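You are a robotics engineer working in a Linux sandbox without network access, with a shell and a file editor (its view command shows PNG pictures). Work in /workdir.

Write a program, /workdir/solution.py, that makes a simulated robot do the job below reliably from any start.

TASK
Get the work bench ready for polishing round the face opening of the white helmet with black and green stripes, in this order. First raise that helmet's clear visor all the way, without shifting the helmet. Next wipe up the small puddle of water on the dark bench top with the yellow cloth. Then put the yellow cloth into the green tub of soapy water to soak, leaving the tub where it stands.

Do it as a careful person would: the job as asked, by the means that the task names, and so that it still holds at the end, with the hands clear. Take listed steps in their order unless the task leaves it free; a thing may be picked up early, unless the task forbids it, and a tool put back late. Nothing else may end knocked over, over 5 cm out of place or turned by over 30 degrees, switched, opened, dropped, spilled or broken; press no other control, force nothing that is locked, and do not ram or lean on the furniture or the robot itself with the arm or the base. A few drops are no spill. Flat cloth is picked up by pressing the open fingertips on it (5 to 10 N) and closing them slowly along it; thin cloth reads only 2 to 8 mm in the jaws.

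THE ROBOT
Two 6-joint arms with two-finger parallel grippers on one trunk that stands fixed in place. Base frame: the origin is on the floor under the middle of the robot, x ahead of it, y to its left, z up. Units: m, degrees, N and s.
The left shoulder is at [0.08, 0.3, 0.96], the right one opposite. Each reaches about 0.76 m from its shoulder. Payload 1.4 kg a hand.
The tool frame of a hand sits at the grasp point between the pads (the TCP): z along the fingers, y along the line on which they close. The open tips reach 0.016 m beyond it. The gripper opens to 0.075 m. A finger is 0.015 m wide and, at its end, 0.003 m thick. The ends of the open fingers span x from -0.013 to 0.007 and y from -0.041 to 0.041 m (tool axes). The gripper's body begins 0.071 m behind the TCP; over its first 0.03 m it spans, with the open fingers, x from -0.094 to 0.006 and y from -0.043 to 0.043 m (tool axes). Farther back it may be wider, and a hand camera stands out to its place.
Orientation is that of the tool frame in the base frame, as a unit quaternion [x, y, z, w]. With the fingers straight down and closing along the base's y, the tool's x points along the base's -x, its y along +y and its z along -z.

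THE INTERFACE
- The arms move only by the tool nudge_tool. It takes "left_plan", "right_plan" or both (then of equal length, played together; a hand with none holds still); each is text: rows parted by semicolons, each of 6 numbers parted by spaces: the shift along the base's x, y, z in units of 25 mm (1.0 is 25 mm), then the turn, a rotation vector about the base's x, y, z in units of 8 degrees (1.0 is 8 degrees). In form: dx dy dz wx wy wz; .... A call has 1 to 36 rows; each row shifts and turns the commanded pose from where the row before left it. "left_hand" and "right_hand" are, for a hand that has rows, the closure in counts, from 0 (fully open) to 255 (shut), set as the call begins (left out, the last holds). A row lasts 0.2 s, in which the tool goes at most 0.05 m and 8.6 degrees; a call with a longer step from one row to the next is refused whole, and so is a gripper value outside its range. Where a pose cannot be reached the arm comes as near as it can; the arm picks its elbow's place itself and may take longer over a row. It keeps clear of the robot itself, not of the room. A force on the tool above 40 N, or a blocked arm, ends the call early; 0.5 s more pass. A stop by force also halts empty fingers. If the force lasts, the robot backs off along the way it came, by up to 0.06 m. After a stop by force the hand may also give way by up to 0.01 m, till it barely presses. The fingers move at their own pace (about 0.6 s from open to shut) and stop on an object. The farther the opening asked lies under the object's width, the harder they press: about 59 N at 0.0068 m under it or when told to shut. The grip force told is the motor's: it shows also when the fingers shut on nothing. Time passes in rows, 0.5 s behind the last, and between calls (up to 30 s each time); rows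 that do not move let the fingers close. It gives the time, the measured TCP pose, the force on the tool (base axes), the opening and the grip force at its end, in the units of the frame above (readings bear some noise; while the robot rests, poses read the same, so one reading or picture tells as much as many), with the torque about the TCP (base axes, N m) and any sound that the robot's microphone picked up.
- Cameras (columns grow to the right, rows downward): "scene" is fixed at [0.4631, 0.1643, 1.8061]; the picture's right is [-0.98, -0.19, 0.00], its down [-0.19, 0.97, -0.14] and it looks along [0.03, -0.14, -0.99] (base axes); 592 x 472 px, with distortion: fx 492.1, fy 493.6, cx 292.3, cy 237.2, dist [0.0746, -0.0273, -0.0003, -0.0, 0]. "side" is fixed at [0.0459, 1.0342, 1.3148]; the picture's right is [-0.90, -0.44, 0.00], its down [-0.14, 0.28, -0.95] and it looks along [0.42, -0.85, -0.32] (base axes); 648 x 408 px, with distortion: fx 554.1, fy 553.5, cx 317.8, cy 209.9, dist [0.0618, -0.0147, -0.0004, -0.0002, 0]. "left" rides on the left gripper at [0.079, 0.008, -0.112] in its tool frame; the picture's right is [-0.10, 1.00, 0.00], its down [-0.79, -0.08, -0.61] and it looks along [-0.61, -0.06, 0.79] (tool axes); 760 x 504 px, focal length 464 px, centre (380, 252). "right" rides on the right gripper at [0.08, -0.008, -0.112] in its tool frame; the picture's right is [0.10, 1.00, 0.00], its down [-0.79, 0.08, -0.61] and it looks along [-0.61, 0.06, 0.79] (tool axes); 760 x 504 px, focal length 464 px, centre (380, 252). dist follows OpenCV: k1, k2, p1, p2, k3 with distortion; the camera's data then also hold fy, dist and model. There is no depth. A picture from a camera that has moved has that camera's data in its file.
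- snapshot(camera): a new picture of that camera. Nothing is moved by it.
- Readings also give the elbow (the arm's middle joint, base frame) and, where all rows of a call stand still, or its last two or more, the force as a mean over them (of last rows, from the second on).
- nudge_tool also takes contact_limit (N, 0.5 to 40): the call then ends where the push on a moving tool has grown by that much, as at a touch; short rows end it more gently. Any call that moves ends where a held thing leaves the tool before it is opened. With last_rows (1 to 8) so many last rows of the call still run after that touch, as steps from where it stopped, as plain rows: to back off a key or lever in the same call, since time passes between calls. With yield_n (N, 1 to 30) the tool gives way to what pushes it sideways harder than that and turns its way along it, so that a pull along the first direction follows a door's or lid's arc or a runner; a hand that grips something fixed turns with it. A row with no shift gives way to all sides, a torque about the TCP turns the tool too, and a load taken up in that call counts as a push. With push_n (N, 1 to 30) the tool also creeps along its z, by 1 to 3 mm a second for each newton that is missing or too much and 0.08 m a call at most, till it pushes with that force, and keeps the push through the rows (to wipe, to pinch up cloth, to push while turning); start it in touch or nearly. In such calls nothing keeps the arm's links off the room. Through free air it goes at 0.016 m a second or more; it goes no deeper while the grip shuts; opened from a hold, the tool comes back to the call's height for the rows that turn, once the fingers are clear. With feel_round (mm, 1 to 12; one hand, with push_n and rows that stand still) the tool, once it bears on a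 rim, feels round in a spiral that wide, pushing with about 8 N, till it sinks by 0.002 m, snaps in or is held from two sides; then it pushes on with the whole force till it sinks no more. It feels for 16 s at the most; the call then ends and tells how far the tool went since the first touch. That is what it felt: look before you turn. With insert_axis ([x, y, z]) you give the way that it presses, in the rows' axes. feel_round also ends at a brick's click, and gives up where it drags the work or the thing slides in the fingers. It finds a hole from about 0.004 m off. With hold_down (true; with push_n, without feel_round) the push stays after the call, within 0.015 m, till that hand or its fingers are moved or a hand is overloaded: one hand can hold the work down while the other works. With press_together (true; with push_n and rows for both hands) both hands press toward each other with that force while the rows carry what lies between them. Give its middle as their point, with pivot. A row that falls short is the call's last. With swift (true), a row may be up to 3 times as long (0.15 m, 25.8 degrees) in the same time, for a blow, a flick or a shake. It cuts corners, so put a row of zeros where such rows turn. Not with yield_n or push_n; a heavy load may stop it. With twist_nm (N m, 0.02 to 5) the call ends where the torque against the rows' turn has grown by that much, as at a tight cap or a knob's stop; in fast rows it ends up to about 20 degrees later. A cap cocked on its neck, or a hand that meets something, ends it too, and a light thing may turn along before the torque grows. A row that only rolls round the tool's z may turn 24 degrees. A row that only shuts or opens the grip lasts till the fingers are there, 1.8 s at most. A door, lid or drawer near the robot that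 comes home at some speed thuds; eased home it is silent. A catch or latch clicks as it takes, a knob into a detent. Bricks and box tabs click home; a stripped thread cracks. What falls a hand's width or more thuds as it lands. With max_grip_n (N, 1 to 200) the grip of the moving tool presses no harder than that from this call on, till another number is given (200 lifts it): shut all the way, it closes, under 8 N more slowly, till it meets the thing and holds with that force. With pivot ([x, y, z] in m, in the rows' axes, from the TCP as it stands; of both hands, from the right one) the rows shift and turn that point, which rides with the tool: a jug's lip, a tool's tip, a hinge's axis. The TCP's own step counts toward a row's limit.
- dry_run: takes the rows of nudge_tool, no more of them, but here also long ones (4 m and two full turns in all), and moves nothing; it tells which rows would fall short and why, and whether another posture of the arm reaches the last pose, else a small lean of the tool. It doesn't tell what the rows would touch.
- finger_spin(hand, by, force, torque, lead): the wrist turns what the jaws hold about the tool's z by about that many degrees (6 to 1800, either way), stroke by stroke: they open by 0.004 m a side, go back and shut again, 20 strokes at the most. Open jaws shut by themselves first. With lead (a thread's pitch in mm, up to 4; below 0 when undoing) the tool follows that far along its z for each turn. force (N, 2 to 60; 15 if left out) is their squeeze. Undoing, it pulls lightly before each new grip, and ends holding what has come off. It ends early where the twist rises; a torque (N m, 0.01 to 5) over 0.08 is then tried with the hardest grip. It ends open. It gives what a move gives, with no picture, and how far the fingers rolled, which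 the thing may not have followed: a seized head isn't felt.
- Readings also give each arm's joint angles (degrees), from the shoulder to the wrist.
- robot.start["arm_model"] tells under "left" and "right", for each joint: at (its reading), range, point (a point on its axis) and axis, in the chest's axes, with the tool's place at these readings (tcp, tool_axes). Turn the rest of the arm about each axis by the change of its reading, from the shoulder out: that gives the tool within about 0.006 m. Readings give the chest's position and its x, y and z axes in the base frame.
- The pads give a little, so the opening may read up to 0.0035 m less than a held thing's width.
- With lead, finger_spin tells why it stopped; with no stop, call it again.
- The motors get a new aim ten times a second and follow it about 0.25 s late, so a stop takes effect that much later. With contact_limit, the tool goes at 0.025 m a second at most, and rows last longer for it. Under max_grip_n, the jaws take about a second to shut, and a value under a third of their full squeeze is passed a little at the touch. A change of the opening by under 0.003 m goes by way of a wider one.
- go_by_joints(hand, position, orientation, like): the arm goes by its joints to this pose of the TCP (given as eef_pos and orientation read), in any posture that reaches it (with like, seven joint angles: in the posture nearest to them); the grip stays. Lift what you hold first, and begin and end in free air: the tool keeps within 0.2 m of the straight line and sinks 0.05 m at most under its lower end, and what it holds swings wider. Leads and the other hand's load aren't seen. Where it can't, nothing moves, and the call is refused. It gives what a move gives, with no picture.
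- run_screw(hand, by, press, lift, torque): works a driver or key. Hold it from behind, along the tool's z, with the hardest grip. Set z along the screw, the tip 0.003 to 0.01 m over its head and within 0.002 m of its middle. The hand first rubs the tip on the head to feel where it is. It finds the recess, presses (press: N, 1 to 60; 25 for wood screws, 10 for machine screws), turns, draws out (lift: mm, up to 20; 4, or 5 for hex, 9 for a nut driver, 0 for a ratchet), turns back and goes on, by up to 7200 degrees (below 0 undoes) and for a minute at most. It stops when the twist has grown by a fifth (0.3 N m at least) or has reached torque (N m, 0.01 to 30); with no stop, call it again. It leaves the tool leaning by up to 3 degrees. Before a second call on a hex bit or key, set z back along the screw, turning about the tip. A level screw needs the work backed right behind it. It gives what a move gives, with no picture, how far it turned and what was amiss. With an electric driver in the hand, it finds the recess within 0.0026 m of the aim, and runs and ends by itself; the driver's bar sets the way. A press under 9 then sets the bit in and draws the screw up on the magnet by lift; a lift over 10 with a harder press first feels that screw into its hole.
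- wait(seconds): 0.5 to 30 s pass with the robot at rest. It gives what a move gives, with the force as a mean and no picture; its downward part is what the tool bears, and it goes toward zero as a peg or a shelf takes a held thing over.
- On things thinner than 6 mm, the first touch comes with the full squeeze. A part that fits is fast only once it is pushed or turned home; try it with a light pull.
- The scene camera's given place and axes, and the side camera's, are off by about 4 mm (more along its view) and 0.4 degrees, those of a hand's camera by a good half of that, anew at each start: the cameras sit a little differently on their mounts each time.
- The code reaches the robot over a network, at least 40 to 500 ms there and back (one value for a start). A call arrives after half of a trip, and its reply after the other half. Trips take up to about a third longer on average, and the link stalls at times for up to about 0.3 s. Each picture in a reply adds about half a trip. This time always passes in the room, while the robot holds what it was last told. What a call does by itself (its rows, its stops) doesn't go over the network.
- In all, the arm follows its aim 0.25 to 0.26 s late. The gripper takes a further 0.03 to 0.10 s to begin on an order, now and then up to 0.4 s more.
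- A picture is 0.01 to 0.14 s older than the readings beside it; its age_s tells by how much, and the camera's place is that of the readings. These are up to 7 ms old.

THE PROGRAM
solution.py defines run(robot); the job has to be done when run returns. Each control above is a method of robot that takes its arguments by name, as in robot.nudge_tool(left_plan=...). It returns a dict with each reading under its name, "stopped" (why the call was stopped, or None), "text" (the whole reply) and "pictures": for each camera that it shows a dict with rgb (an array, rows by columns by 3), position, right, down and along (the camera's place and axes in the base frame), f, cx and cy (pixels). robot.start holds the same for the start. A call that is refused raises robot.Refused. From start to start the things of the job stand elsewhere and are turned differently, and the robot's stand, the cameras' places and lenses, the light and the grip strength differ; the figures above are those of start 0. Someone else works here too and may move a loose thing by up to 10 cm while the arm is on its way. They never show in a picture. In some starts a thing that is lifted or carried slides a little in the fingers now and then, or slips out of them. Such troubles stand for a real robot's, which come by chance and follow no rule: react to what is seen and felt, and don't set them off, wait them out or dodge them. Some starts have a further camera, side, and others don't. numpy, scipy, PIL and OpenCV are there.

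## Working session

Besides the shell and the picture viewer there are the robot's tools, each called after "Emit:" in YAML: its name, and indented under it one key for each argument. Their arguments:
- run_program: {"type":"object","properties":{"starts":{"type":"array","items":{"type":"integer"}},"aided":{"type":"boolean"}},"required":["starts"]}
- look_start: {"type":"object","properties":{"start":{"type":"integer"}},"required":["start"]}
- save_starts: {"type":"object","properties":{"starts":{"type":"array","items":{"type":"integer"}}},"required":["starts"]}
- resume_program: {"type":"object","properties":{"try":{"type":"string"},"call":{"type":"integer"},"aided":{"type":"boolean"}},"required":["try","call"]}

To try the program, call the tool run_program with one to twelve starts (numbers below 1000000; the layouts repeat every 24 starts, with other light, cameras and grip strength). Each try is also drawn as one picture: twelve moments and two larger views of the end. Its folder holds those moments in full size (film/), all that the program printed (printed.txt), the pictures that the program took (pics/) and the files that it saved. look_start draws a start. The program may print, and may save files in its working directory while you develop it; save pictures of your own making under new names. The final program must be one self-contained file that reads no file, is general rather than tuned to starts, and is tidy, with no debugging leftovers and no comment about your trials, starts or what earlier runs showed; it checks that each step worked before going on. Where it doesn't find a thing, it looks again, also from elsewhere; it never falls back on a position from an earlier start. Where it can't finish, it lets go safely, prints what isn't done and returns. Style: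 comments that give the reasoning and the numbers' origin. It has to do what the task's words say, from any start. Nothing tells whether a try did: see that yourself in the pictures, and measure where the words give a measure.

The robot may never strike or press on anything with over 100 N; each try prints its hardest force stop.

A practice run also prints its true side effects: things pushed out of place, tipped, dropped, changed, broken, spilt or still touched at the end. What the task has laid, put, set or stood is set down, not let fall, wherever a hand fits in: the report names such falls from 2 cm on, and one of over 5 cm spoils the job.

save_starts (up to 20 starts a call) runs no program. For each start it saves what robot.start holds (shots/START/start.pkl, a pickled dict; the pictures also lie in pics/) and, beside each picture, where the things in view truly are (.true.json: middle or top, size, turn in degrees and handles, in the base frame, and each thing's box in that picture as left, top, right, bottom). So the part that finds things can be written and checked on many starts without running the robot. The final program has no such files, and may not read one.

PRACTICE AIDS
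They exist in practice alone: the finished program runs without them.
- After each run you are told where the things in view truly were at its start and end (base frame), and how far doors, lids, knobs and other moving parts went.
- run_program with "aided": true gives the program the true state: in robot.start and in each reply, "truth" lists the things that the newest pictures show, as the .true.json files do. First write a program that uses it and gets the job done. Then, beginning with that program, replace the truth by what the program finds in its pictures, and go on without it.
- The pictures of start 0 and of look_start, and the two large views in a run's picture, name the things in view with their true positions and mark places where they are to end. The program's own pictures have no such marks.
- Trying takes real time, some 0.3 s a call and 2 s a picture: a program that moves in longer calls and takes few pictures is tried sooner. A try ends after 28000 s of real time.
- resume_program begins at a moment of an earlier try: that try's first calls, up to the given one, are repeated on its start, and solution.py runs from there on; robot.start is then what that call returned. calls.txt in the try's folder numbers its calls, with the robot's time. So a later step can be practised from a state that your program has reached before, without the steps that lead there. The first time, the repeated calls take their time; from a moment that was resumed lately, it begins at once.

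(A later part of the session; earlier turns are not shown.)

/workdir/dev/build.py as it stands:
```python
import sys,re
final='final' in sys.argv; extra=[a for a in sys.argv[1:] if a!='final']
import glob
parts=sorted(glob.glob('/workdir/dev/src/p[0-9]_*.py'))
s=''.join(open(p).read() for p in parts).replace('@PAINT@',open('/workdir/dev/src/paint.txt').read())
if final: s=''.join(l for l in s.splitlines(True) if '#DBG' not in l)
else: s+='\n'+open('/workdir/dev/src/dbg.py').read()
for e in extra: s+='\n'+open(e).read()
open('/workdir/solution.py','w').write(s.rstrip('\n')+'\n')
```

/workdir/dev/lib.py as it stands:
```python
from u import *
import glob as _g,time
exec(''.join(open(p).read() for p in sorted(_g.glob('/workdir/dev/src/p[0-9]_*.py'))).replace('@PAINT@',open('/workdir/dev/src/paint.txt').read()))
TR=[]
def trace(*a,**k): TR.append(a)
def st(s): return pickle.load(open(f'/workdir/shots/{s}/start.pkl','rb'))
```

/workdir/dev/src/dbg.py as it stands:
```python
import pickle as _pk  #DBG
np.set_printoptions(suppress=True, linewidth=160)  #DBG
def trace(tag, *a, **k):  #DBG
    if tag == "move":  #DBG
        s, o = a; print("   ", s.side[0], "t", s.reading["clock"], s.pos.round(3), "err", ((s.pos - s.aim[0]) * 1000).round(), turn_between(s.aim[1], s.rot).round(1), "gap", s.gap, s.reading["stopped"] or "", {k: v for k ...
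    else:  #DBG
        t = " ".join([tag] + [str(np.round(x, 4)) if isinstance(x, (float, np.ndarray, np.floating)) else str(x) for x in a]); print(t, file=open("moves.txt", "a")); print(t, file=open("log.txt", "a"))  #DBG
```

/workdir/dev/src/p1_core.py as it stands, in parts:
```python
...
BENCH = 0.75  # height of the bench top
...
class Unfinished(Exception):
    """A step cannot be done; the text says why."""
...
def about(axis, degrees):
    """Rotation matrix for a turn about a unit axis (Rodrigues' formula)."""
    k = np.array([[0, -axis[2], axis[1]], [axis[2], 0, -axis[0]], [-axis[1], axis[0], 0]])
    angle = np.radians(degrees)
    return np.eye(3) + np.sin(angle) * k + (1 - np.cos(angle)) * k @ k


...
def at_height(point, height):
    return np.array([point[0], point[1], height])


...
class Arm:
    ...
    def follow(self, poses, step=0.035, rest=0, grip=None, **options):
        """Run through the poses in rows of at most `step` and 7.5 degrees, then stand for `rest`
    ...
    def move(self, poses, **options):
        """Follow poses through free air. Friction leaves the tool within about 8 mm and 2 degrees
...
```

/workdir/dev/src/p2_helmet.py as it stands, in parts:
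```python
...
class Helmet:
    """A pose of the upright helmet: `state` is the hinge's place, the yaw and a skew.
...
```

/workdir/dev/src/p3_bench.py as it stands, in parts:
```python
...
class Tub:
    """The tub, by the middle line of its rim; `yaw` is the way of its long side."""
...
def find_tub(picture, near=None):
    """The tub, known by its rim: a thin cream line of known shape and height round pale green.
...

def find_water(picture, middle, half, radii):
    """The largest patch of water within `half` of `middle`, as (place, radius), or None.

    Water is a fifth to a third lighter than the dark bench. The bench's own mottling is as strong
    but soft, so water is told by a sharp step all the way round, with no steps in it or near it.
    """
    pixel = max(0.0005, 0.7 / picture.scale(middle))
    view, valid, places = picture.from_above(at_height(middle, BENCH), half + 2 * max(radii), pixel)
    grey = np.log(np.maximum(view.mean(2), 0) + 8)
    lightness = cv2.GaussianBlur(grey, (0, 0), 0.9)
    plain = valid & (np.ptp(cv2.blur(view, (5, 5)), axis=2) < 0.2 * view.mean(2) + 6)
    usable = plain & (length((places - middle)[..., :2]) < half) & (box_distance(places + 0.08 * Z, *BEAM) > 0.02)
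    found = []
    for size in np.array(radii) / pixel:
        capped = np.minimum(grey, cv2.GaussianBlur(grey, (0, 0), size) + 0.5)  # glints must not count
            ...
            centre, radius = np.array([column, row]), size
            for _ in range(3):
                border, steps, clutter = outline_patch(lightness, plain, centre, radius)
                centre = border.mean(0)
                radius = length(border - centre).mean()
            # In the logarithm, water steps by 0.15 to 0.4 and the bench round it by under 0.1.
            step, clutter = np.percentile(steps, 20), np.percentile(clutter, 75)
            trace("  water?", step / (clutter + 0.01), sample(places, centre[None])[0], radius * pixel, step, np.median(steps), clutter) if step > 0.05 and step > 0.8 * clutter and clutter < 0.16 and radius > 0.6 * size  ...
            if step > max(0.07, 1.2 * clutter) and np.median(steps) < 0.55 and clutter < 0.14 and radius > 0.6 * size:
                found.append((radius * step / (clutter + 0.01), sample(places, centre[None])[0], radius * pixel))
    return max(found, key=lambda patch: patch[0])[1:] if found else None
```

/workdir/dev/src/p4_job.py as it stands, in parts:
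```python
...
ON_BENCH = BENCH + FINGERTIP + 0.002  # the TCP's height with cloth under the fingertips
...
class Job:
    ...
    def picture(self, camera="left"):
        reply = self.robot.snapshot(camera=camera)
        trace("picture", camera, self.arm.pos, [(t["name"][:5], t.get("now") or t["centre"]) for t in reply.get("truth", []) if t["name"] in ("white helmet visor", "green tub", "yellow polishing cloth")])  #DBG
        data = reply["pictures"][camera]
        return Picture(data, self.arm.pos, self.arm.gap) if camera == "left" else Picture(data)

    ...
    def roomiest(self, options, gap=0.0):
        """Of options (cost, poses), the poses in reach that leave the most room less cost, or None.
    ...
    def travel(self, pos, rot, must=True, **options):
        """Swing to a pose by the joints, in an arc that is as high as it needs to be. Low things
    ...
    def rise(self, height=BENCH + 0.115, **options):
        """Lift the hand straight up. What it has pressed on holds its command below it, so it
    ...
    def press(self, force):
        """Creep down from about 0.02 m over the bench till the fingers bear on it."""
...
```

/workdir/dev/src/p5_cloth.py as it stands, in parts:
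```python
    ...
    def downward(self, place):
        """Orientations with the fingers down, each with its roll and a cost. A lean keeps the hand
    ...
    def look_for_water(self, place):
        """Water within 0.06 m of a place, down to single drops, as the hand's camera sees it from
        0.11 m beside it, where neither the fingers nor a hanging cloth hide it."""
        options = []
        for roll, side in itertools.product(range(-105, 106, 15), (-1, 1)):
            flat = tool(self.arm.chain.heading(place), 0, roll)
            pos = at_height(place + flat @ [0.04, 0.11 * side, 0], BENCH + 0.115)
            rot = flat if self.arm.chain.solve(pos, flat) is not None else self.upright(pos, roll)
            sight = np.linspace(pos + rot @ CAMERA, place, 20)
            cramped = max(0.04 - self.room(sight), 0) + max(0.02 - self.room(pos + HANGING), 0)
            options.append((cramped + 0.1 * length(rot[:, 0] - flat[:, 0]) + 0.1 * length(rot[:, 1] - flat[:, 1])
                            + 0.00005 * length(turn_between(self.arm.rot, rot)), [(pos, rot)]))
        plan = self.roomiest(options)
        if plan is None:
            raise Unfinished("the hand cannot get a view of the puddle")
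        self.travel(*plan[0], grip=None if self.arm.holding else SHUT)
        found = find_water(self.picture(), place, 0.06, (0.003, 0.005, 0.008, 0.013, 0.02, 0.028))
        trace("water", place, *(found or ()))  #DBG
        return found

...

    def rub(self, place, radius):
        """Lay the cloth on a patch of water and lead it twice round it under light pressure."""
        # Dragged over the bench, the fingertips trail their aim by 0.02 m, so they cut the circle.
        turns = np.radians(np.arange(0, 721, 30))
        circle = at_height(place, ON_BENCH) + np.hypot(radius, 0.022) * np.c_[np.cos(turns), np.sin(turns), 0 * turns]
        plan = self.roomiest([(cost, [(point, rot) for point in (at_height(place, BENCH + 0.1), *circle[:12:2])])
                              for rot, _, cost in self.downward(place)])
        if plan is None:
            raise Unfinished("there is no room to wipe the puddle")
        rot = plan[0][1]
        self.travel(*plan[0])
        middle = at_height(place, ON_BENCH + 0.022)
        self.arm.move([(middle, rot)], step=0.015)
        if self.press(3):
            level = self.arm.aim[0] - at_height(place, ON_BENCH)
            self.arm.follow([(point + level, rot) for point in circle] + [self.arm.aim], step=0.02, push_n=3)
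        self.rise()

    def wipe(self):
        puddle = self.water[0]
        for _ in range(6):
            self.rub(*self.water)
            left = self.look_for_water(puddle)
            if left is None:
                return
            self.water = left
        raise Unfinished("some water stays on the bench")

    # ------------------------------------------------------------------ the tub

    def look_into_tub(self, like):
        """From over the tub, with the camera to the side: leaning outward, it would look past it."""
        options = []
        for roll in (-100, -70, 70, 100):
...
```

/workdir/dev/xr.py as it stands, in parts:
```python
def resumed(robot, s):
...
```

View /workdir/dev/z.png

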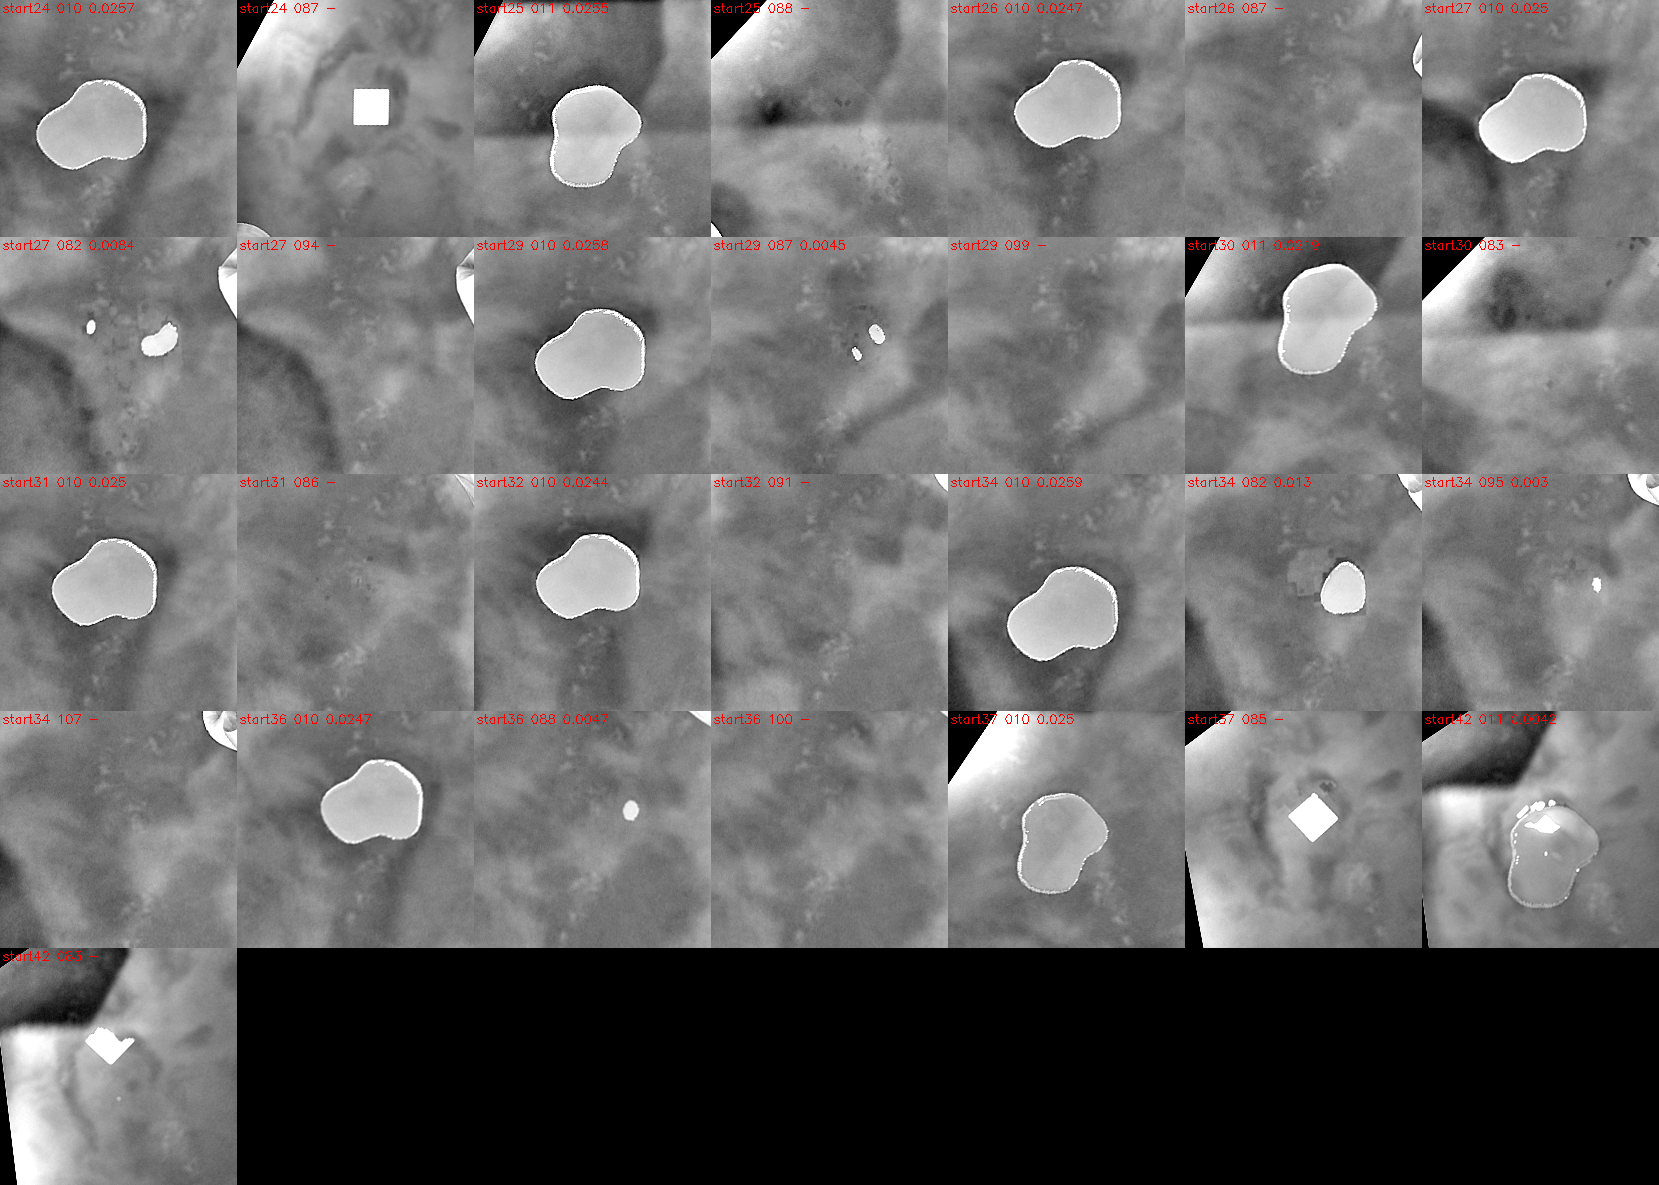

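```bash
cd /workdir/dev; cat xr.py; cat x2.py; cd ../runs/016_start24; grep -nE "^(water \[|survey|pressed|pinched)" log.txt; sed -n 68,80p calls.txt; grep -n "pressed" -B3 -A12 moves.txt | tail -22 | cut -c1-170
```

```text
def resumed(robot, s):
    import pickle
    S = pickle.load(open(f'/workdir/shots/{s}/start.pkl', 'rb'))
    st = dict(robot.start); print('keys', 'arm_model' in st)
    r = robot.wait(seconds=0.5)
    class R:
        start = {**S, **{k: v for k, v in r.items() if k not in ('pictures', 'arm_model')}}
        def __getattr__(self, n): return getattr(robot, n)
    return Job(R())
def run(robot):
    job = resumed(robot, 6); a = job.arm; rot = a.rot
    def rep(tag):
        r = a.reading
        print(tag, 'tilt %.2f' % np.degrees(np.arcsin(a.rot[2, 1])), a.pos.round(4), 'F', r['left_force'], 'T', (a.rot.T @ r['left_wrist_torque']).round(2), 'gap', a.gap)
    job.press(7); rep('pressed')
    p = a.aim[0]
    for t in (-2, -3, -4, -5, -6, -7, -8, -7, -6, -5, -4, -3, -2, -5):
        a.follow([(p, rot @ about(X, t))], rest=3, push_n=7); rep('rock %d' % t)
    a.follow([], rest=8, push_n=7, grip=SHUT, max_grip_n=45); rep('shut'); job.rise(); rep('up'); job.picture()
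21:water [0.4249 0.1548 0.75  ] [0.4307 0.1375 0.75  ] 0.0257
22:survey [  0.8972   0.1627   0.8756 177.6199   0.       0.       0.    ] [ 0.47  -0.095  0.878] [0.5081 0.2957 0.758 ] [0.4278 0.1462 0.75  ] 0.0257
106:pressed [0.5162 0.2892 0.7691]
110:pinched 0.0032
113:pressed [0.4311 0.1472 0.7706]
119:water [0.4278 0.1462 0.75  ]
68 103.8 s nudge_tool
69 107.3 s nudge_tool
70 108.6 s nudge_tool
71 108.9 s snapshot
72 124.3 s nudge_tool
73 124.6 s snapshot
74 130.2 s nudge_tool
75 131.3 s nudge_tool
76 133.9 s nudge_tool
77 134.9 s nudge_tool
78 135.2 s snapshot
79 135.7 s snapshot
80 138.0 s nudge_tool
143-    l t 83.0 [0.514 0.288 0.77 ] err [  0.  -3. -55.] [-1.2  0.2 -0.2] gap 0.0032   
144-    l t 84.6 [0.51  0.288 0.86 ] err [-3.  1. -5.] [ 0.4  0.9 -0. ] gap 0.0032   
145-pinched 0.0032
146-roomiest 0.04 0.0004 [19.5391 46.6347 89.0057 44.3537 89.9958 86.8408]
147-travel [0.4278 0.1462 0.85  ] 0
--
150-    l t 90.7 [0.427 0.148 0.788] err [-1.  2. -2.] [0.6 0.1 0.1] gap 0.003   
151-    l t 93.0 [0.431 0.147 0.771] err [  3.   1. -19.] [ 0.3 -0.7  0.1] gap 0.003  {'push_n': 3} 
152-    l t 94.4 [0.431 0.147 0.771] err [  3.   1. -19.] [ 0.3 -0.7  0.1] gap 0.003  {'push_n': 3} 
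153:pressed [0.4311 0.1472 0.7706]
154-    l t 100.8 [0.444 0.133 0.77 ] err [ 16. -13. -20.] [-3.1 -3.  -0.4] gap 0.003  {'push_n': 3} 
155-    l t 102.2 [0.424 0.146 0.784] err [ -4.  -1. -42.] [ 0.1  1.1 -0.3] gap 0.003   
156-    l t 103.8 [0.422 0.146 0.864] err [-2.  1. -1.] [ 0.3  0.3 -0. ] gap 0.003   
157-roomiest 0.04 0.0001 [22.2465 64.3774 32.3526 83.2436 89.9947 89.5521]
158-travel [0.5138 0.0668 0.865 ] 0
159-    l t 107.3 [0.516 0.07  0.875] err [ 2.  3. 10.] [ 0.1 -0.9 -0.1] gap 0.003   
160-    l t 108.6 [0.514 0.068 0.864] err [ 0.  1. -1.] [ 0.4 -0.2  0.1] gap 0.003   
161-picture left [0.514  0.0682 0.8638] [('white', 74.9), ('yello', [0.518, 0.072, 0.842]), ('green', [0.475, -0.095, 0.814])]
162-  water? 11.1776 [0.4218 0.1551 0.75  ] 0.0106 0.6469 0.6723 0.0479
163-  water? 11.0237 [0.4214 0.1547 0.75  ] 0.0106 0.6395 0.6696 0.048
164-water [0.4278 0.1462 0.75  ]
165-roomiest 0.0195 -0.021 [ 45.1934  53.4044  63.0317  31.5604  90.6663 -13.9314]
```

```bash
cd /workdir/dev; cat > x2.py <<'EOF'
def run(robot):
    job = resumed(robot, 0); a = job.arm; a.holding = True
    job.tub = Tub([0.47, -0.095], 113); job.helmet = Helmet([0.8972, 0.1627, 0.8756, 177.6, 0, 0, 0]); job.visor = 75
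    home = a.pos, a.rot
    place = np.array([0.4278, 0.1462, 0.75])
    def scan():
        for d in ((0, 0), (0.02, 0), (0.04, 0), (-0.02, 0), (-0.04, 0), (0, 0.025), (0, -0.025)):
            a.move([(home[0] + [d[0], d[1], 0], home[1])]); job.picture(); trace("water", place)
    scan()
    job.rub(place, 0.0257); job.travel(*home); scan()
    job.rub(place, 0.0257); job.rub(place, 0.01); job.travel(*home); scan()
    robot.wait(seconds=30); robot.wait(seconds=30); scan()
EOF
python build.py xr.py x2.py
```

```text
(no output)
```

Emit:
resume_program:
  try: "016_start24"
  call: 71

```text
start 24: the program crashed; ended at 116 s after 10 calls; force stops 0; side effects: cloth yellow is still touched; picture: runs/018_start24/film.png
truly, at the start (base frame, m): white helmet visor middle [0.794, 0.165, 0.887], turned to 19.8 degrees (shut 0.0, open 75.0); yellow polishing cloth middle [0.513, 0.293, 0.753]; green tub middle [0.475, -0.095, 0.814], turned -67.0 degrees; grey helmet visor middle [0.638, 0.543, 0.86], turned to -0.0 degrees (shut 0.0, open 75.0); orange applicator sponge middle [0.662, 0.108, 0.762]; paper cup middle [0.747, 0.349, 0.781], turned -68.0 degrees; grey buffing cloth middle [0.717, -0.154, 0.759]; black and yellow helmet middle [0.478, -0.409, 0.483], turned 180.0 degrees; matt black helmet middle [0.67, -0.627, 0.764], turned 0.0 degrees; grey helmet middle [0.638, 0.629, 0.879], turned 0.0 degrees; black and yellow helmet visor middle [0.478, -0.315, 0.453], turned to -0.0 degrees (shut 0.0, open 75.0)
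truly, at the end (base frame, m): white helmet visor middle [0.849, 0.162, 0.971], turned to 75.0 degrees (shut 0.0, open 75.0); yellow polishing cloth middle [0.532, 0.069, 0.844]; green tub middle [0.475, -0.095, 0.814], turned -67.0 degrees; orange applicator sponge middle [0.662, 0.108, 0.762]; grey buffing cloth middle [0.717, -0.154, 0.759]; cork sanding block middle [0.839, -0.08, 0.772], turned -87.0 degrees; yellow glue pack middle [0.831, -0.142, 0.881], turned -88.0 degrees; cotton swab middle [0.843, -0.092, 0.789], turned -92.0 degrees; paper cup middle [0.747, 0.349, 0.781], turned -68.0 degrees; grey work mat middle [0.876, 0.208, 0.751]; white helmet left chin strap middle [0.912, 0.12, 0.768]; brown compound tub middle [0.873, -0.136, 0.808], turned -90.0 degrees; white helmet middle [0.902, 0.16, 0.881], turned -93.0 degrees; yellow oil bottle cap middle [0.859, -0.194, 0.883], turned -90.0 degrees; yellow oil bottle middle [0.859, -0.193, 0.821], turned -90.0 degrees; white helmet right chin strap middle [0.915, 0.199, 0.768]
truly, parts that move: white helmet visor turns from 0 (shut) to 75 (open) degrees: 19.8 at the start, 19.8 to 75 on the way, 75 at the end; grey helmet visor turns from 0 (shut) to 75 (open) degrees: -0 at the start, -0 to -0 on the way, -0 at the end; black and yellow helmet visor turns from 0 (shut) to 75 (open) degrees: -0 at the start, -0 to -0 on the way, -0 at the end
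keys True
Traceback (most recent call last):
  File "solution.py", line 1233, in run
    scan()
    ~~~~^^
  File "solution.py", line 1232, in scan
    a.move([(home[0] + [d[0], d[1], 0], home[1])]); job.picture(); trace("water", place)
    ~~~~~~^^^^^^^^^^^^^^^^^^^^^^^^^^^^^^^^^^^^^^^^
  File "solution.py", line 213, in move
    raise Unfinished(f"the {self.side} arm does not get to {pos.round(2)}")
<run_path>.Unfinished: the left arm does not get to [0.56 0.07 0.87]
```

```bash
cd /workdir/dev; sed -i 's/for d in ((0, 0).*/for d in ((0, 0), (0.018, 0), (-0.02, 0), (-0.04, 0), (0, 0.025), (0, 0.05), (-0.01, -0.025)):/; s/a.move(\[(home\[0\] + \[d\[0\], d\[1\], 0\], home\[1\])\]); job.picture/a.follow([(home[0] + [d[0], d[1], 0], home[1])]); job.picture/' x2.py; python build.py xr.py x2.py
```

```text
(no output)
```

Emit:
resume_program:
  try: "016_start24"
  call: 71

```text
start 24: the program ran to its end; ended at 281 s after 90 calls; force stops 0; side effects: cloth yellow is still touched; picture: runs/019_start24/film.png
truly, at the start (base frame, m): white helmet visor middle [0.794, 0.165, 0.887], turned to 19.8 degrees (shut 0.0, open 75.0); yellow polishing cloth middle [0.513, 0.293, 0.753]; green tub middle [0.475, -0.095, 0.814], turned -67.0 degrees; grey helmet visor middle [0.638, 0.543, 0.86], turned to -0.0 degrees (shut 0.0, open 75.0); orange applicator sponge middle [0.662, 0.108, 0.762]; paper cup middle [0.747, 0.349, 0.781], turned -68.0 degrees; grey buffing cloth middle [0.717, -0.154, 0.759]; black and yellow helmet middle [0.478, -0.409, 0.483], turned 180.0 degrees; matt black helmet middle [0.67, -0.627, 0.764], turned 0.0 degrees; grey helmet middle [0.638, 0.629, 0.879], turned 0.0 degrees; black and yellow helmet visor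 middle [0.478, -0.315, 0.453], turned to -0.0 degrees (shut 0.0, open 75.0)
truly, at the end (base frame, m): white helmet visor middle [0.849, 0.162, 0.971], turned to 75.0 degrees (shut 0.0, open 75.0); yellow polishing cloth middle [0.499, 0.047, 0.844]; green tub middle [0.475, -0.095, 0.814], turned -67.0 degrees; orange applicator sponge middle [0.662, 0.108, 0.762]; grey buffing cloth middle [0.717, -0.154, 0.759]; yellow glue pack middle [0.831, -0.142, 0.881], turned -88.0 degrees; cork sanding block middle [0.839, -0.08, 0.772], turned -87.0 degrees; cotton swab middle [0.843, -0.092, 0.789], turned -92.0 degrees; paper cup middle [0.747, 0.349, 0.781], turned -68.0 degrees; brown compound tub middle [0.873, -0.136, 0.808], turned -90.0 degrees; grey work mat middle [0.876, 0.208, 0.751]; yellow oil bottle cap middle [0.859, -0.194, 0.883], turned -90.0 degrees; white helmet left chin strap middle [0.912, 0.12, 0.768]; yellow oil bottle middle [0.859, -0.193, 0.821], turned -90.0 degrees; paper towel middle [0.909, -0.117, 0.865]; white helmet middle [0.902, 0.16, 0.881], turned -93.0 degrees
truly, parts that move: white helmet visor turns from 0 (shut) to 75 (open) degrees: 19.8 at the start, 19.8 to 75 on the way, 75 at the end; grey helmet visor turns from 0 (shut) to 75 (open) degrees: -0 at the start, -0 to -0 on the way, -0 at the end; black and yellow helmet visor turns from 0 (shut) to 75 (open) degrees: -0 at the start, -0 to -0 on the way, -0 at the end
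keys True
```

```bash
cd /workdir/dev; ls ../runs/019_start24/pics | grep -c left.png; ls ../runs/019_start24/pics | head -12 | tr '\n' ' '; python insp.py 019
```

```text
29
090_left.json 090_left.png 093_left.json 093_left.png 095_left.json 095_left.png 098_left.json 098_left.png 100_left.json 100_left.png 102_left.json 102_left.png 
```

View /workdir/dev/z.png

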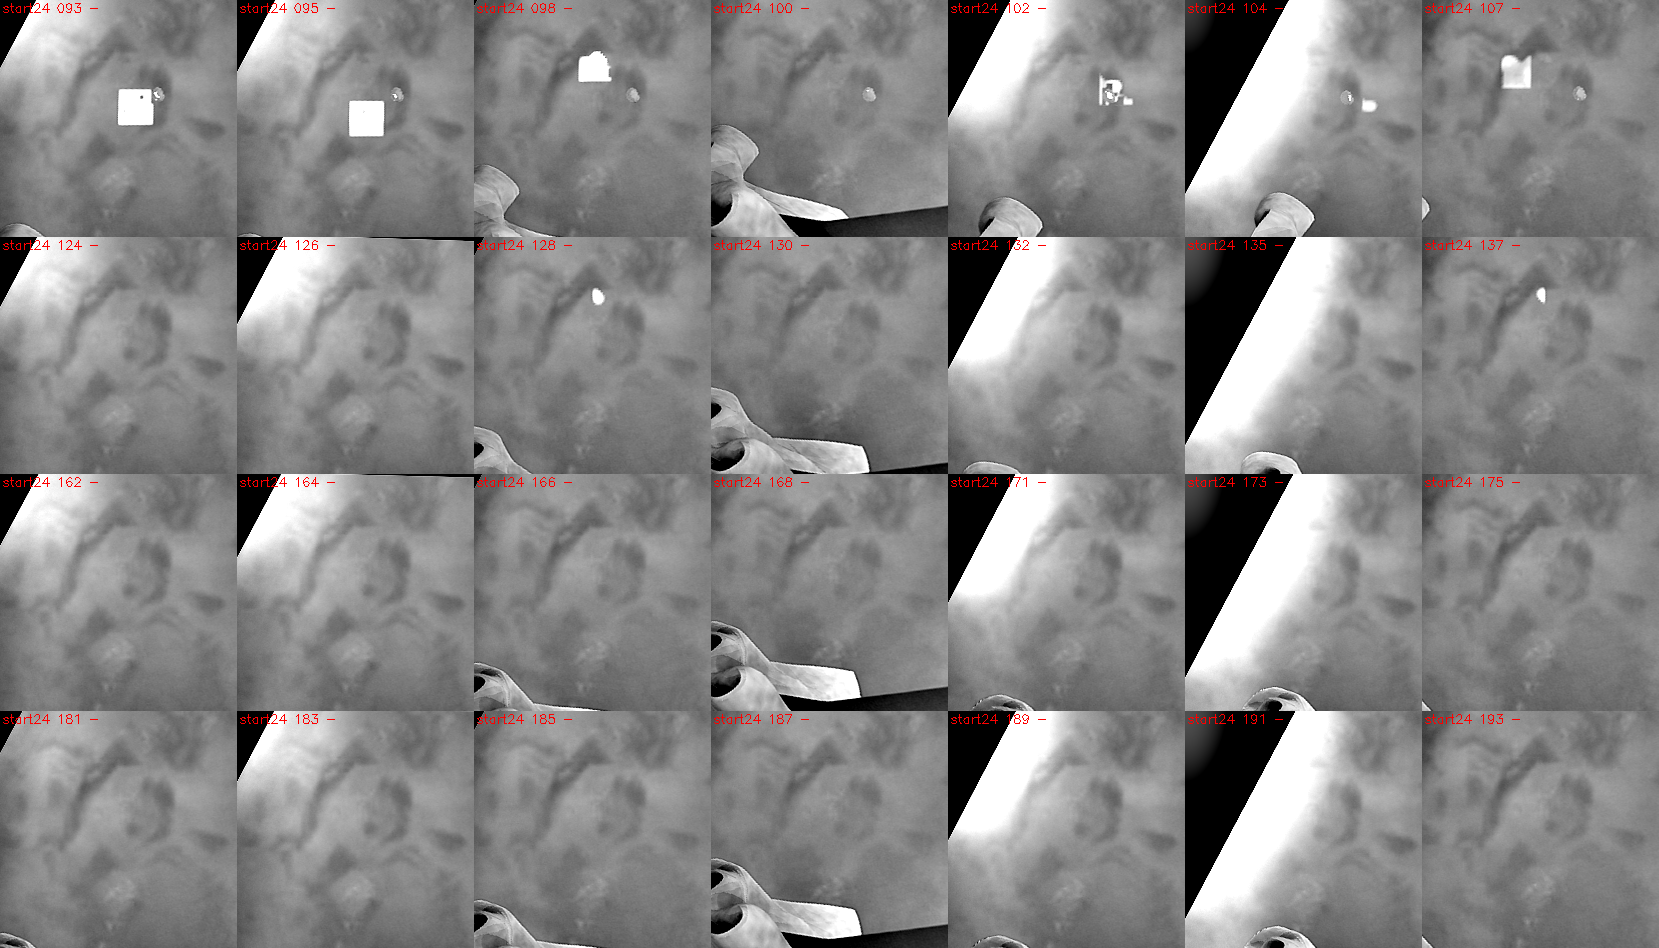

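```bash
cd /workdir/dev; python - <<'EOF'
p='src/p5_cloth.py'; s=open(p).read()
old=s[s.index("    def rub(self, place, radius):"):s.index("    # ------------------------------------------------------------------ the tub")]
new='''    def rub(self, place, radius):
        """Lay the cloth on a patch of water and lead it, under light pressure, in a spiral out
        to 0.01 m beyond the patch's edge and back. Its turns lie a fingertip's width apart."""
        turns, middle = np.arange(0, 6, 1 / 12), at_height(place, ON_BENCH)
        radii = np.interp(turns, [0, 2.5, 3.5, 6], [0, radius + 0.01, radius + 0.01, 0])
        # Dragged over the bench, the fingertips trail their aim by 0.022 m, so they cut each circle.
        spiral = [np.hypot(r, 0.022) * about(Z, 360 * turn) @ X for turn, r in zip(turns, radii)]
        points = [at_height(place, BENCH + 0.1), *(middle + spiral[30:42:2])]  # above, and the widest turn
        plan = self.roomiest([(cost, [(point, rot) for point in points]) for rot, _, cost in self.downward(place)])
        if plan is None:
            raise Unfinished("there is no room to wipe the puddle")
        rot = plan[0][1]
        self.travel(*plan[0])
        self.arm.move([(middle + 0.022 * Z, rot)], step=0.015)
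        if self.press(3):
            centre = self.arm.aim
            self.arm.follow([(centre[0] + offset, rot) for offset in spiral] + [centre], step=0.025, push_n=3)
        self.rise()

    def wipe(self):
        """The first rub leaves a film that shows only where it mirrors a lamp, so a second one
        always follows. After that, whatever still shows is rubbed again."""
        patch = self.water
        self.rub(*patch)
        for _ in range(5):
            self.rub(patch[0], max(patch[1], 0.015))  # a drop's place is known no better than that
            patch = self.look_for_water(self.water[0])
            if patch is None:
                return
        if patch[1] > 0.005:  # a speck that outlasts all this is a mark in the bench top
            raise Unfinished("some water stays on the bench")

'''
s=s.replace(old,new)
s=s.replace("found = find_water(self.picture(), place, 0.06, (0.003, 0.005, 0.008, 0.013, 0.02, 0.028))","found = find_water(self.picture(), place, 0.06, (0.003, 0.005, 0.008, 0.013, 0.02, 0.028), glints=True)")
open(p,'w').write(s)
p='src/p3_bench.py'; s=open(p).read()
s=s.replace("def find_water(picture, middle, half, radii):","def find_water(picture, middle, half, radii, glints=False):")
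s=s.replace('''    but soft, so water is told by a sharp step all the way round, with no steps in it or near it.
''','''    but soft, so water is told by a sharp step all the way round, with no steps in it or near it.
    A much lighter patch is a white thing or, where `glints` count, a lamp mirrored in a wet film.
''')
old=s[s.index("            if step > max(0.07, 1.2 * clutter)"):s.index("                found.append((radius")]
new='''            sharp = step > max(0.07, 1.2 * clutter) and clutter < 0.14 and radius > 0.6 * size
            if sharp and (glints or np.median(steps) < 0.55):
'''
s=s.replace(old,new)
open(p,'w').write(s)
EOF
cat mock.py
```

```text
import lib
from lib import *
class Mock:
    class Refused(Exception): pass
    def __init__(s,S):
        s.start=S; s.r=dict(S); s.r['stopped']=None; s.ch={k:Chain(S,k) for k in('left','right')}
        s.cmd={k:(np.array(S[k+'_eef_pos']),Rot.from_quat(S[k+'_orientation']).as_matrix()) for k in s.ch}; s.t=0; s.short=0
    def nudge_tool(s,**k):
        side='left' if 'left_plan' in k else 'right'; c=s.ch[side]; p,R=s.cmd[side]; q=np.array(s.r[side+'_joint angles']); s.r=dict(s.r)
        for row in k[side+'_plan'].split(';'):
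            v=np.array(row.split(),float); p2=p+v[:3]*.025; R2=Rot.from_rotvec(v[3:]*8,degrees=True).as_matrix()@R
            if 'push_n' in k: p2[2]=.768
            j=c.solve(p2,R2,q[c.used]); s.t+=.2
            if j is None: s.short+=1; break
            p,R=p2,R2; q[c.used]=j
        s.t+=.6; s.r['left_wrist_torque']=np.random.randn(3); s.cmd[side]=p,R; s.r[side+'_eef_pos']=p; s.r[side+'_orientation']=Rot.from_matrix(R).as_quat(); s.r[side+'_joint angles']=q
        if side+'_hand' in k: s.r[side+'_finger_gap']=max(.003,.075*(1-k[side+'_hand']/255))
        return s.r
def go(s,seed):
    rng=np.random.default_rng(seed); S=st(s); T=things(s); o,R=hframe(s); pd=o+R@[.469,.031,-.126]
    def off():
        a=rng.uniform(0,6.28); return (seed>0)*rng.uniform(.04,.1)*np.array([np.cos(a),np.sin(a),0])
    m=Mock(S); j=Job(m); j.picture=lambda *a:None
    j.helmet=Helmet(np.r_[o,bearing(R[:,0]),0,0,0]); t=T['green tub']
    while 1:
        j.tub=Tub(np.array(t['centre'])+off(),t['yaw']+90)
        if j.tub.outside(pd[None])[0]>.06 and box_distance(j.tub.rim(),*BEAM).min()>.015 or seed==0: break
    while 1:
        cl=np.array(T['yellow polishing cloth']['centre'])+off()+grid(np.arange(-.075,.075,.003),np.arange(-.045,.045,.003),[0.])@R.T
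        if box_distance(cl+.08*Z,*BEAM).min()>0.0 or seed==0: break
    j.cloth=cl; lib.find_cloth=lambda p,n=None:cl; lib.find_tub=lambda p,n=None:j.tub; lib.find_water=lambda *a:None
    out=[]; 
    def step(name,f):
        TR.clear(); t0=time.time(); m.short=0
        f(); out.append('%s %.1fs %s%s'%(name,time.time()-t0,[int(a[1]*1000) for a in TR if a[0]=='roomiest' and len(a)>1],' SHORT%d'%m.short if m.short else ''))
    try:
        j.get_ready(); step('look',lambda:j.look_for_water(pd))
        hook,look=j.plan_hook(20); j.travel(*look); j.visor=75; r=hook(75); j.arm.move([(j.under_edge(75,r,-.05,.02),r)])
        step('pick',j.pick_cloth); j.water=pd,.026; step('wipe',j.wipe); step('soak',j.soak); step('end',lambda:(j.look_into_tub(j.arm.rot),j.park()))
    except Unfinished as e: out.append('!!! %s'%e)
    print(s,seed,*out,'t%.0f'%m.t,flush=True)
for seed in map(int,sys.argv[1].split(',')):
    for s in (list(map(int,sys.argv[2].split(','))) if len(sys.argv)>2 else starts()): go(s,seed*100+s if seed else 0)
```

```bash
cd /workdir/dev; sed -i 's/lib.find_water=lambda \*a:None/lib.find_water=lambda *a,**k:None/' mock.py; grep -n "def starts" -A3 u.py; nproc; time python mock.py 0 0,1,2,3,5,6,7,8,9,10,11,12,13,14,15,17,18,19,20,21
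```

```text
29:def starts(): return sorted(int(x) for x in os.listdir('/workdir/shots') if os.path.exists(f'/workdir/shots/{x}/start.pkl'))
30-def shot(s,c): return Cam(load(f'/workdir/shots/{s}/pics/000_{c}.png'))
31-def zoom(cam,c,half,n=600,gamma=0.7):
32-    z=(np.array(c)-cam.p)@cam.R[:,2]; u,v=cam.proj(c); k=n/(2*half*cam.K[0,0]/z)
2
0 0 look 0.1s [40] pick 0.7s [40, 40] wipe 1.4s [40, 40, 40] soak 2.8s [18, 40] end 0.3s [40] t115
1 0 look 0.2s [40] pick 0.7s [40, 40] wipe 1.4s [19, 19, 40] soak 1.2s [14, 40] end 0.1s [40] t112
2 0 look 0.3s [40] pick 0.6s [40, 40] wipe 1.6s [40, 40, 40] soak 2.5s [21, 40] end 0.3s [40] t107
3 0 look 0.3s [40] pick 0.6s [40, 40] wipe 1.5s [16, 16, 40] soak 2.4s [12, 40] end 0.3s [40] t112
5 0 look 0.3s [40] pick 0.6s [40, 40] wipe 1.6s [40, 40, 40] soak 2.1s [16, 40] end 0.3s [40] t114
6 0 look 0.2s [40] pick 0.7s [40, 40] wipe 1.4s [19, 19, 40] soak 1.6s [17, 40] end 0.1s [40] t117
7 0 look 0.1s [40] pick 0.7s [40, 40] wipe 1.8s [40, 40, 40] soak 2.9s [12, 40] end 0.3s [40] t110
8 0 look 0.2s [40] pick 0.7s [40, 40] wipe 1.5s [40, 40, 40] soak 3.3s [12, 40] end 0.3s [40] t112
9 0 look 0.1s [40] pick 0.8s [40, 40] wipe 1.6s [40, 40, 40] soak 3.9s [15, 40] end 0.4s [40] t106
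10 0 look 0.1s [40] pick 0.7s [40, 40] wipe 1.6s [33, 33, 40] soak 2.3s [21, 40] end 0.2s [40] t111
11 0 look 0.2s [40] pick 0.7s [40, 40] wipe 1.7s [40, 40, 40] soak 3.7s [21, 40] end 0.4s [40] t109
12 0 look 0.5s [40] pick 0.7s [40, 40] wipe 2.6s [40, 40, 40] soak 4.1s [8, 40] end 0.4s [40] t111
13 0 look 0.1s [40] pick 0.6s [40, 40] wipe 1.4s [40, 40, 40] soak 1.6s [9, 40] end 0.2s [40] t105
14 0 look 0.1s [40] pick 0.6s [40, 40] wipe 1.5s [40, 40, 40] soak 3.0s [13, 40] end 0.3s [40] t110
15 0 look 0.4s [40] pick 0.8s [40, 40] wipe 1.8s [40, 40, 40] soak 2.4s [20, 40] end 0.3s [40] t112
17 0 look 0.1s [40] pick 0.7s [40, 40] wipe 1.7s [40, 40, 40] soak 3.7s [9, 40] end 0.3s [40] t114
18 0 look 0.2s [40] pick 0.7s [40, 40] wipe 1.7s [39, 39, 40] soak 1.5s [17, 40] end 0.1s [40] t118
19 0 look 0.3s [40] pick 0.8s [40, 40] wipe 1.8s [40, 40, 40] soak 2.3s [12, 40] end 0.3s [40] t110
20 0 look 0.6s [40] pick 0.8s [40, 40] wipe 1.9s [23, 23, 40] soak 2.3s [13, 40] end 0.3s [40] t114
21 0 look 0.5s [40] pick 0.6s [40, 40] wipe 1.7s [40, 40, 40] soak 2.7s [18, 40] end 0.3s [40] t115
real	1m53.124s
user	1m52.766s
sys	0m0.492s
```

```bash
cd /workdir/dev; python - <<'EOF'
p='src/p5_cloth.py'; s=open(p).read()
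s=s.replace('''        patch = self.water
        self.rub(*patch)
''','''        self.tub = find_tub(self.picture("scene"), self.tub) or self.tub  # it may have been moved
        patch = self.water
        self.rub(*patch)
''')
open(p,'w').write(s)
EOF
python build.py; (python mock.py 1,2 0,1,2,3,5,6,7,8,9,10,11,12,13,14,15,17,18,19,20,21 > mock.txt 2>&1 &)
```

```text
(no output)
```

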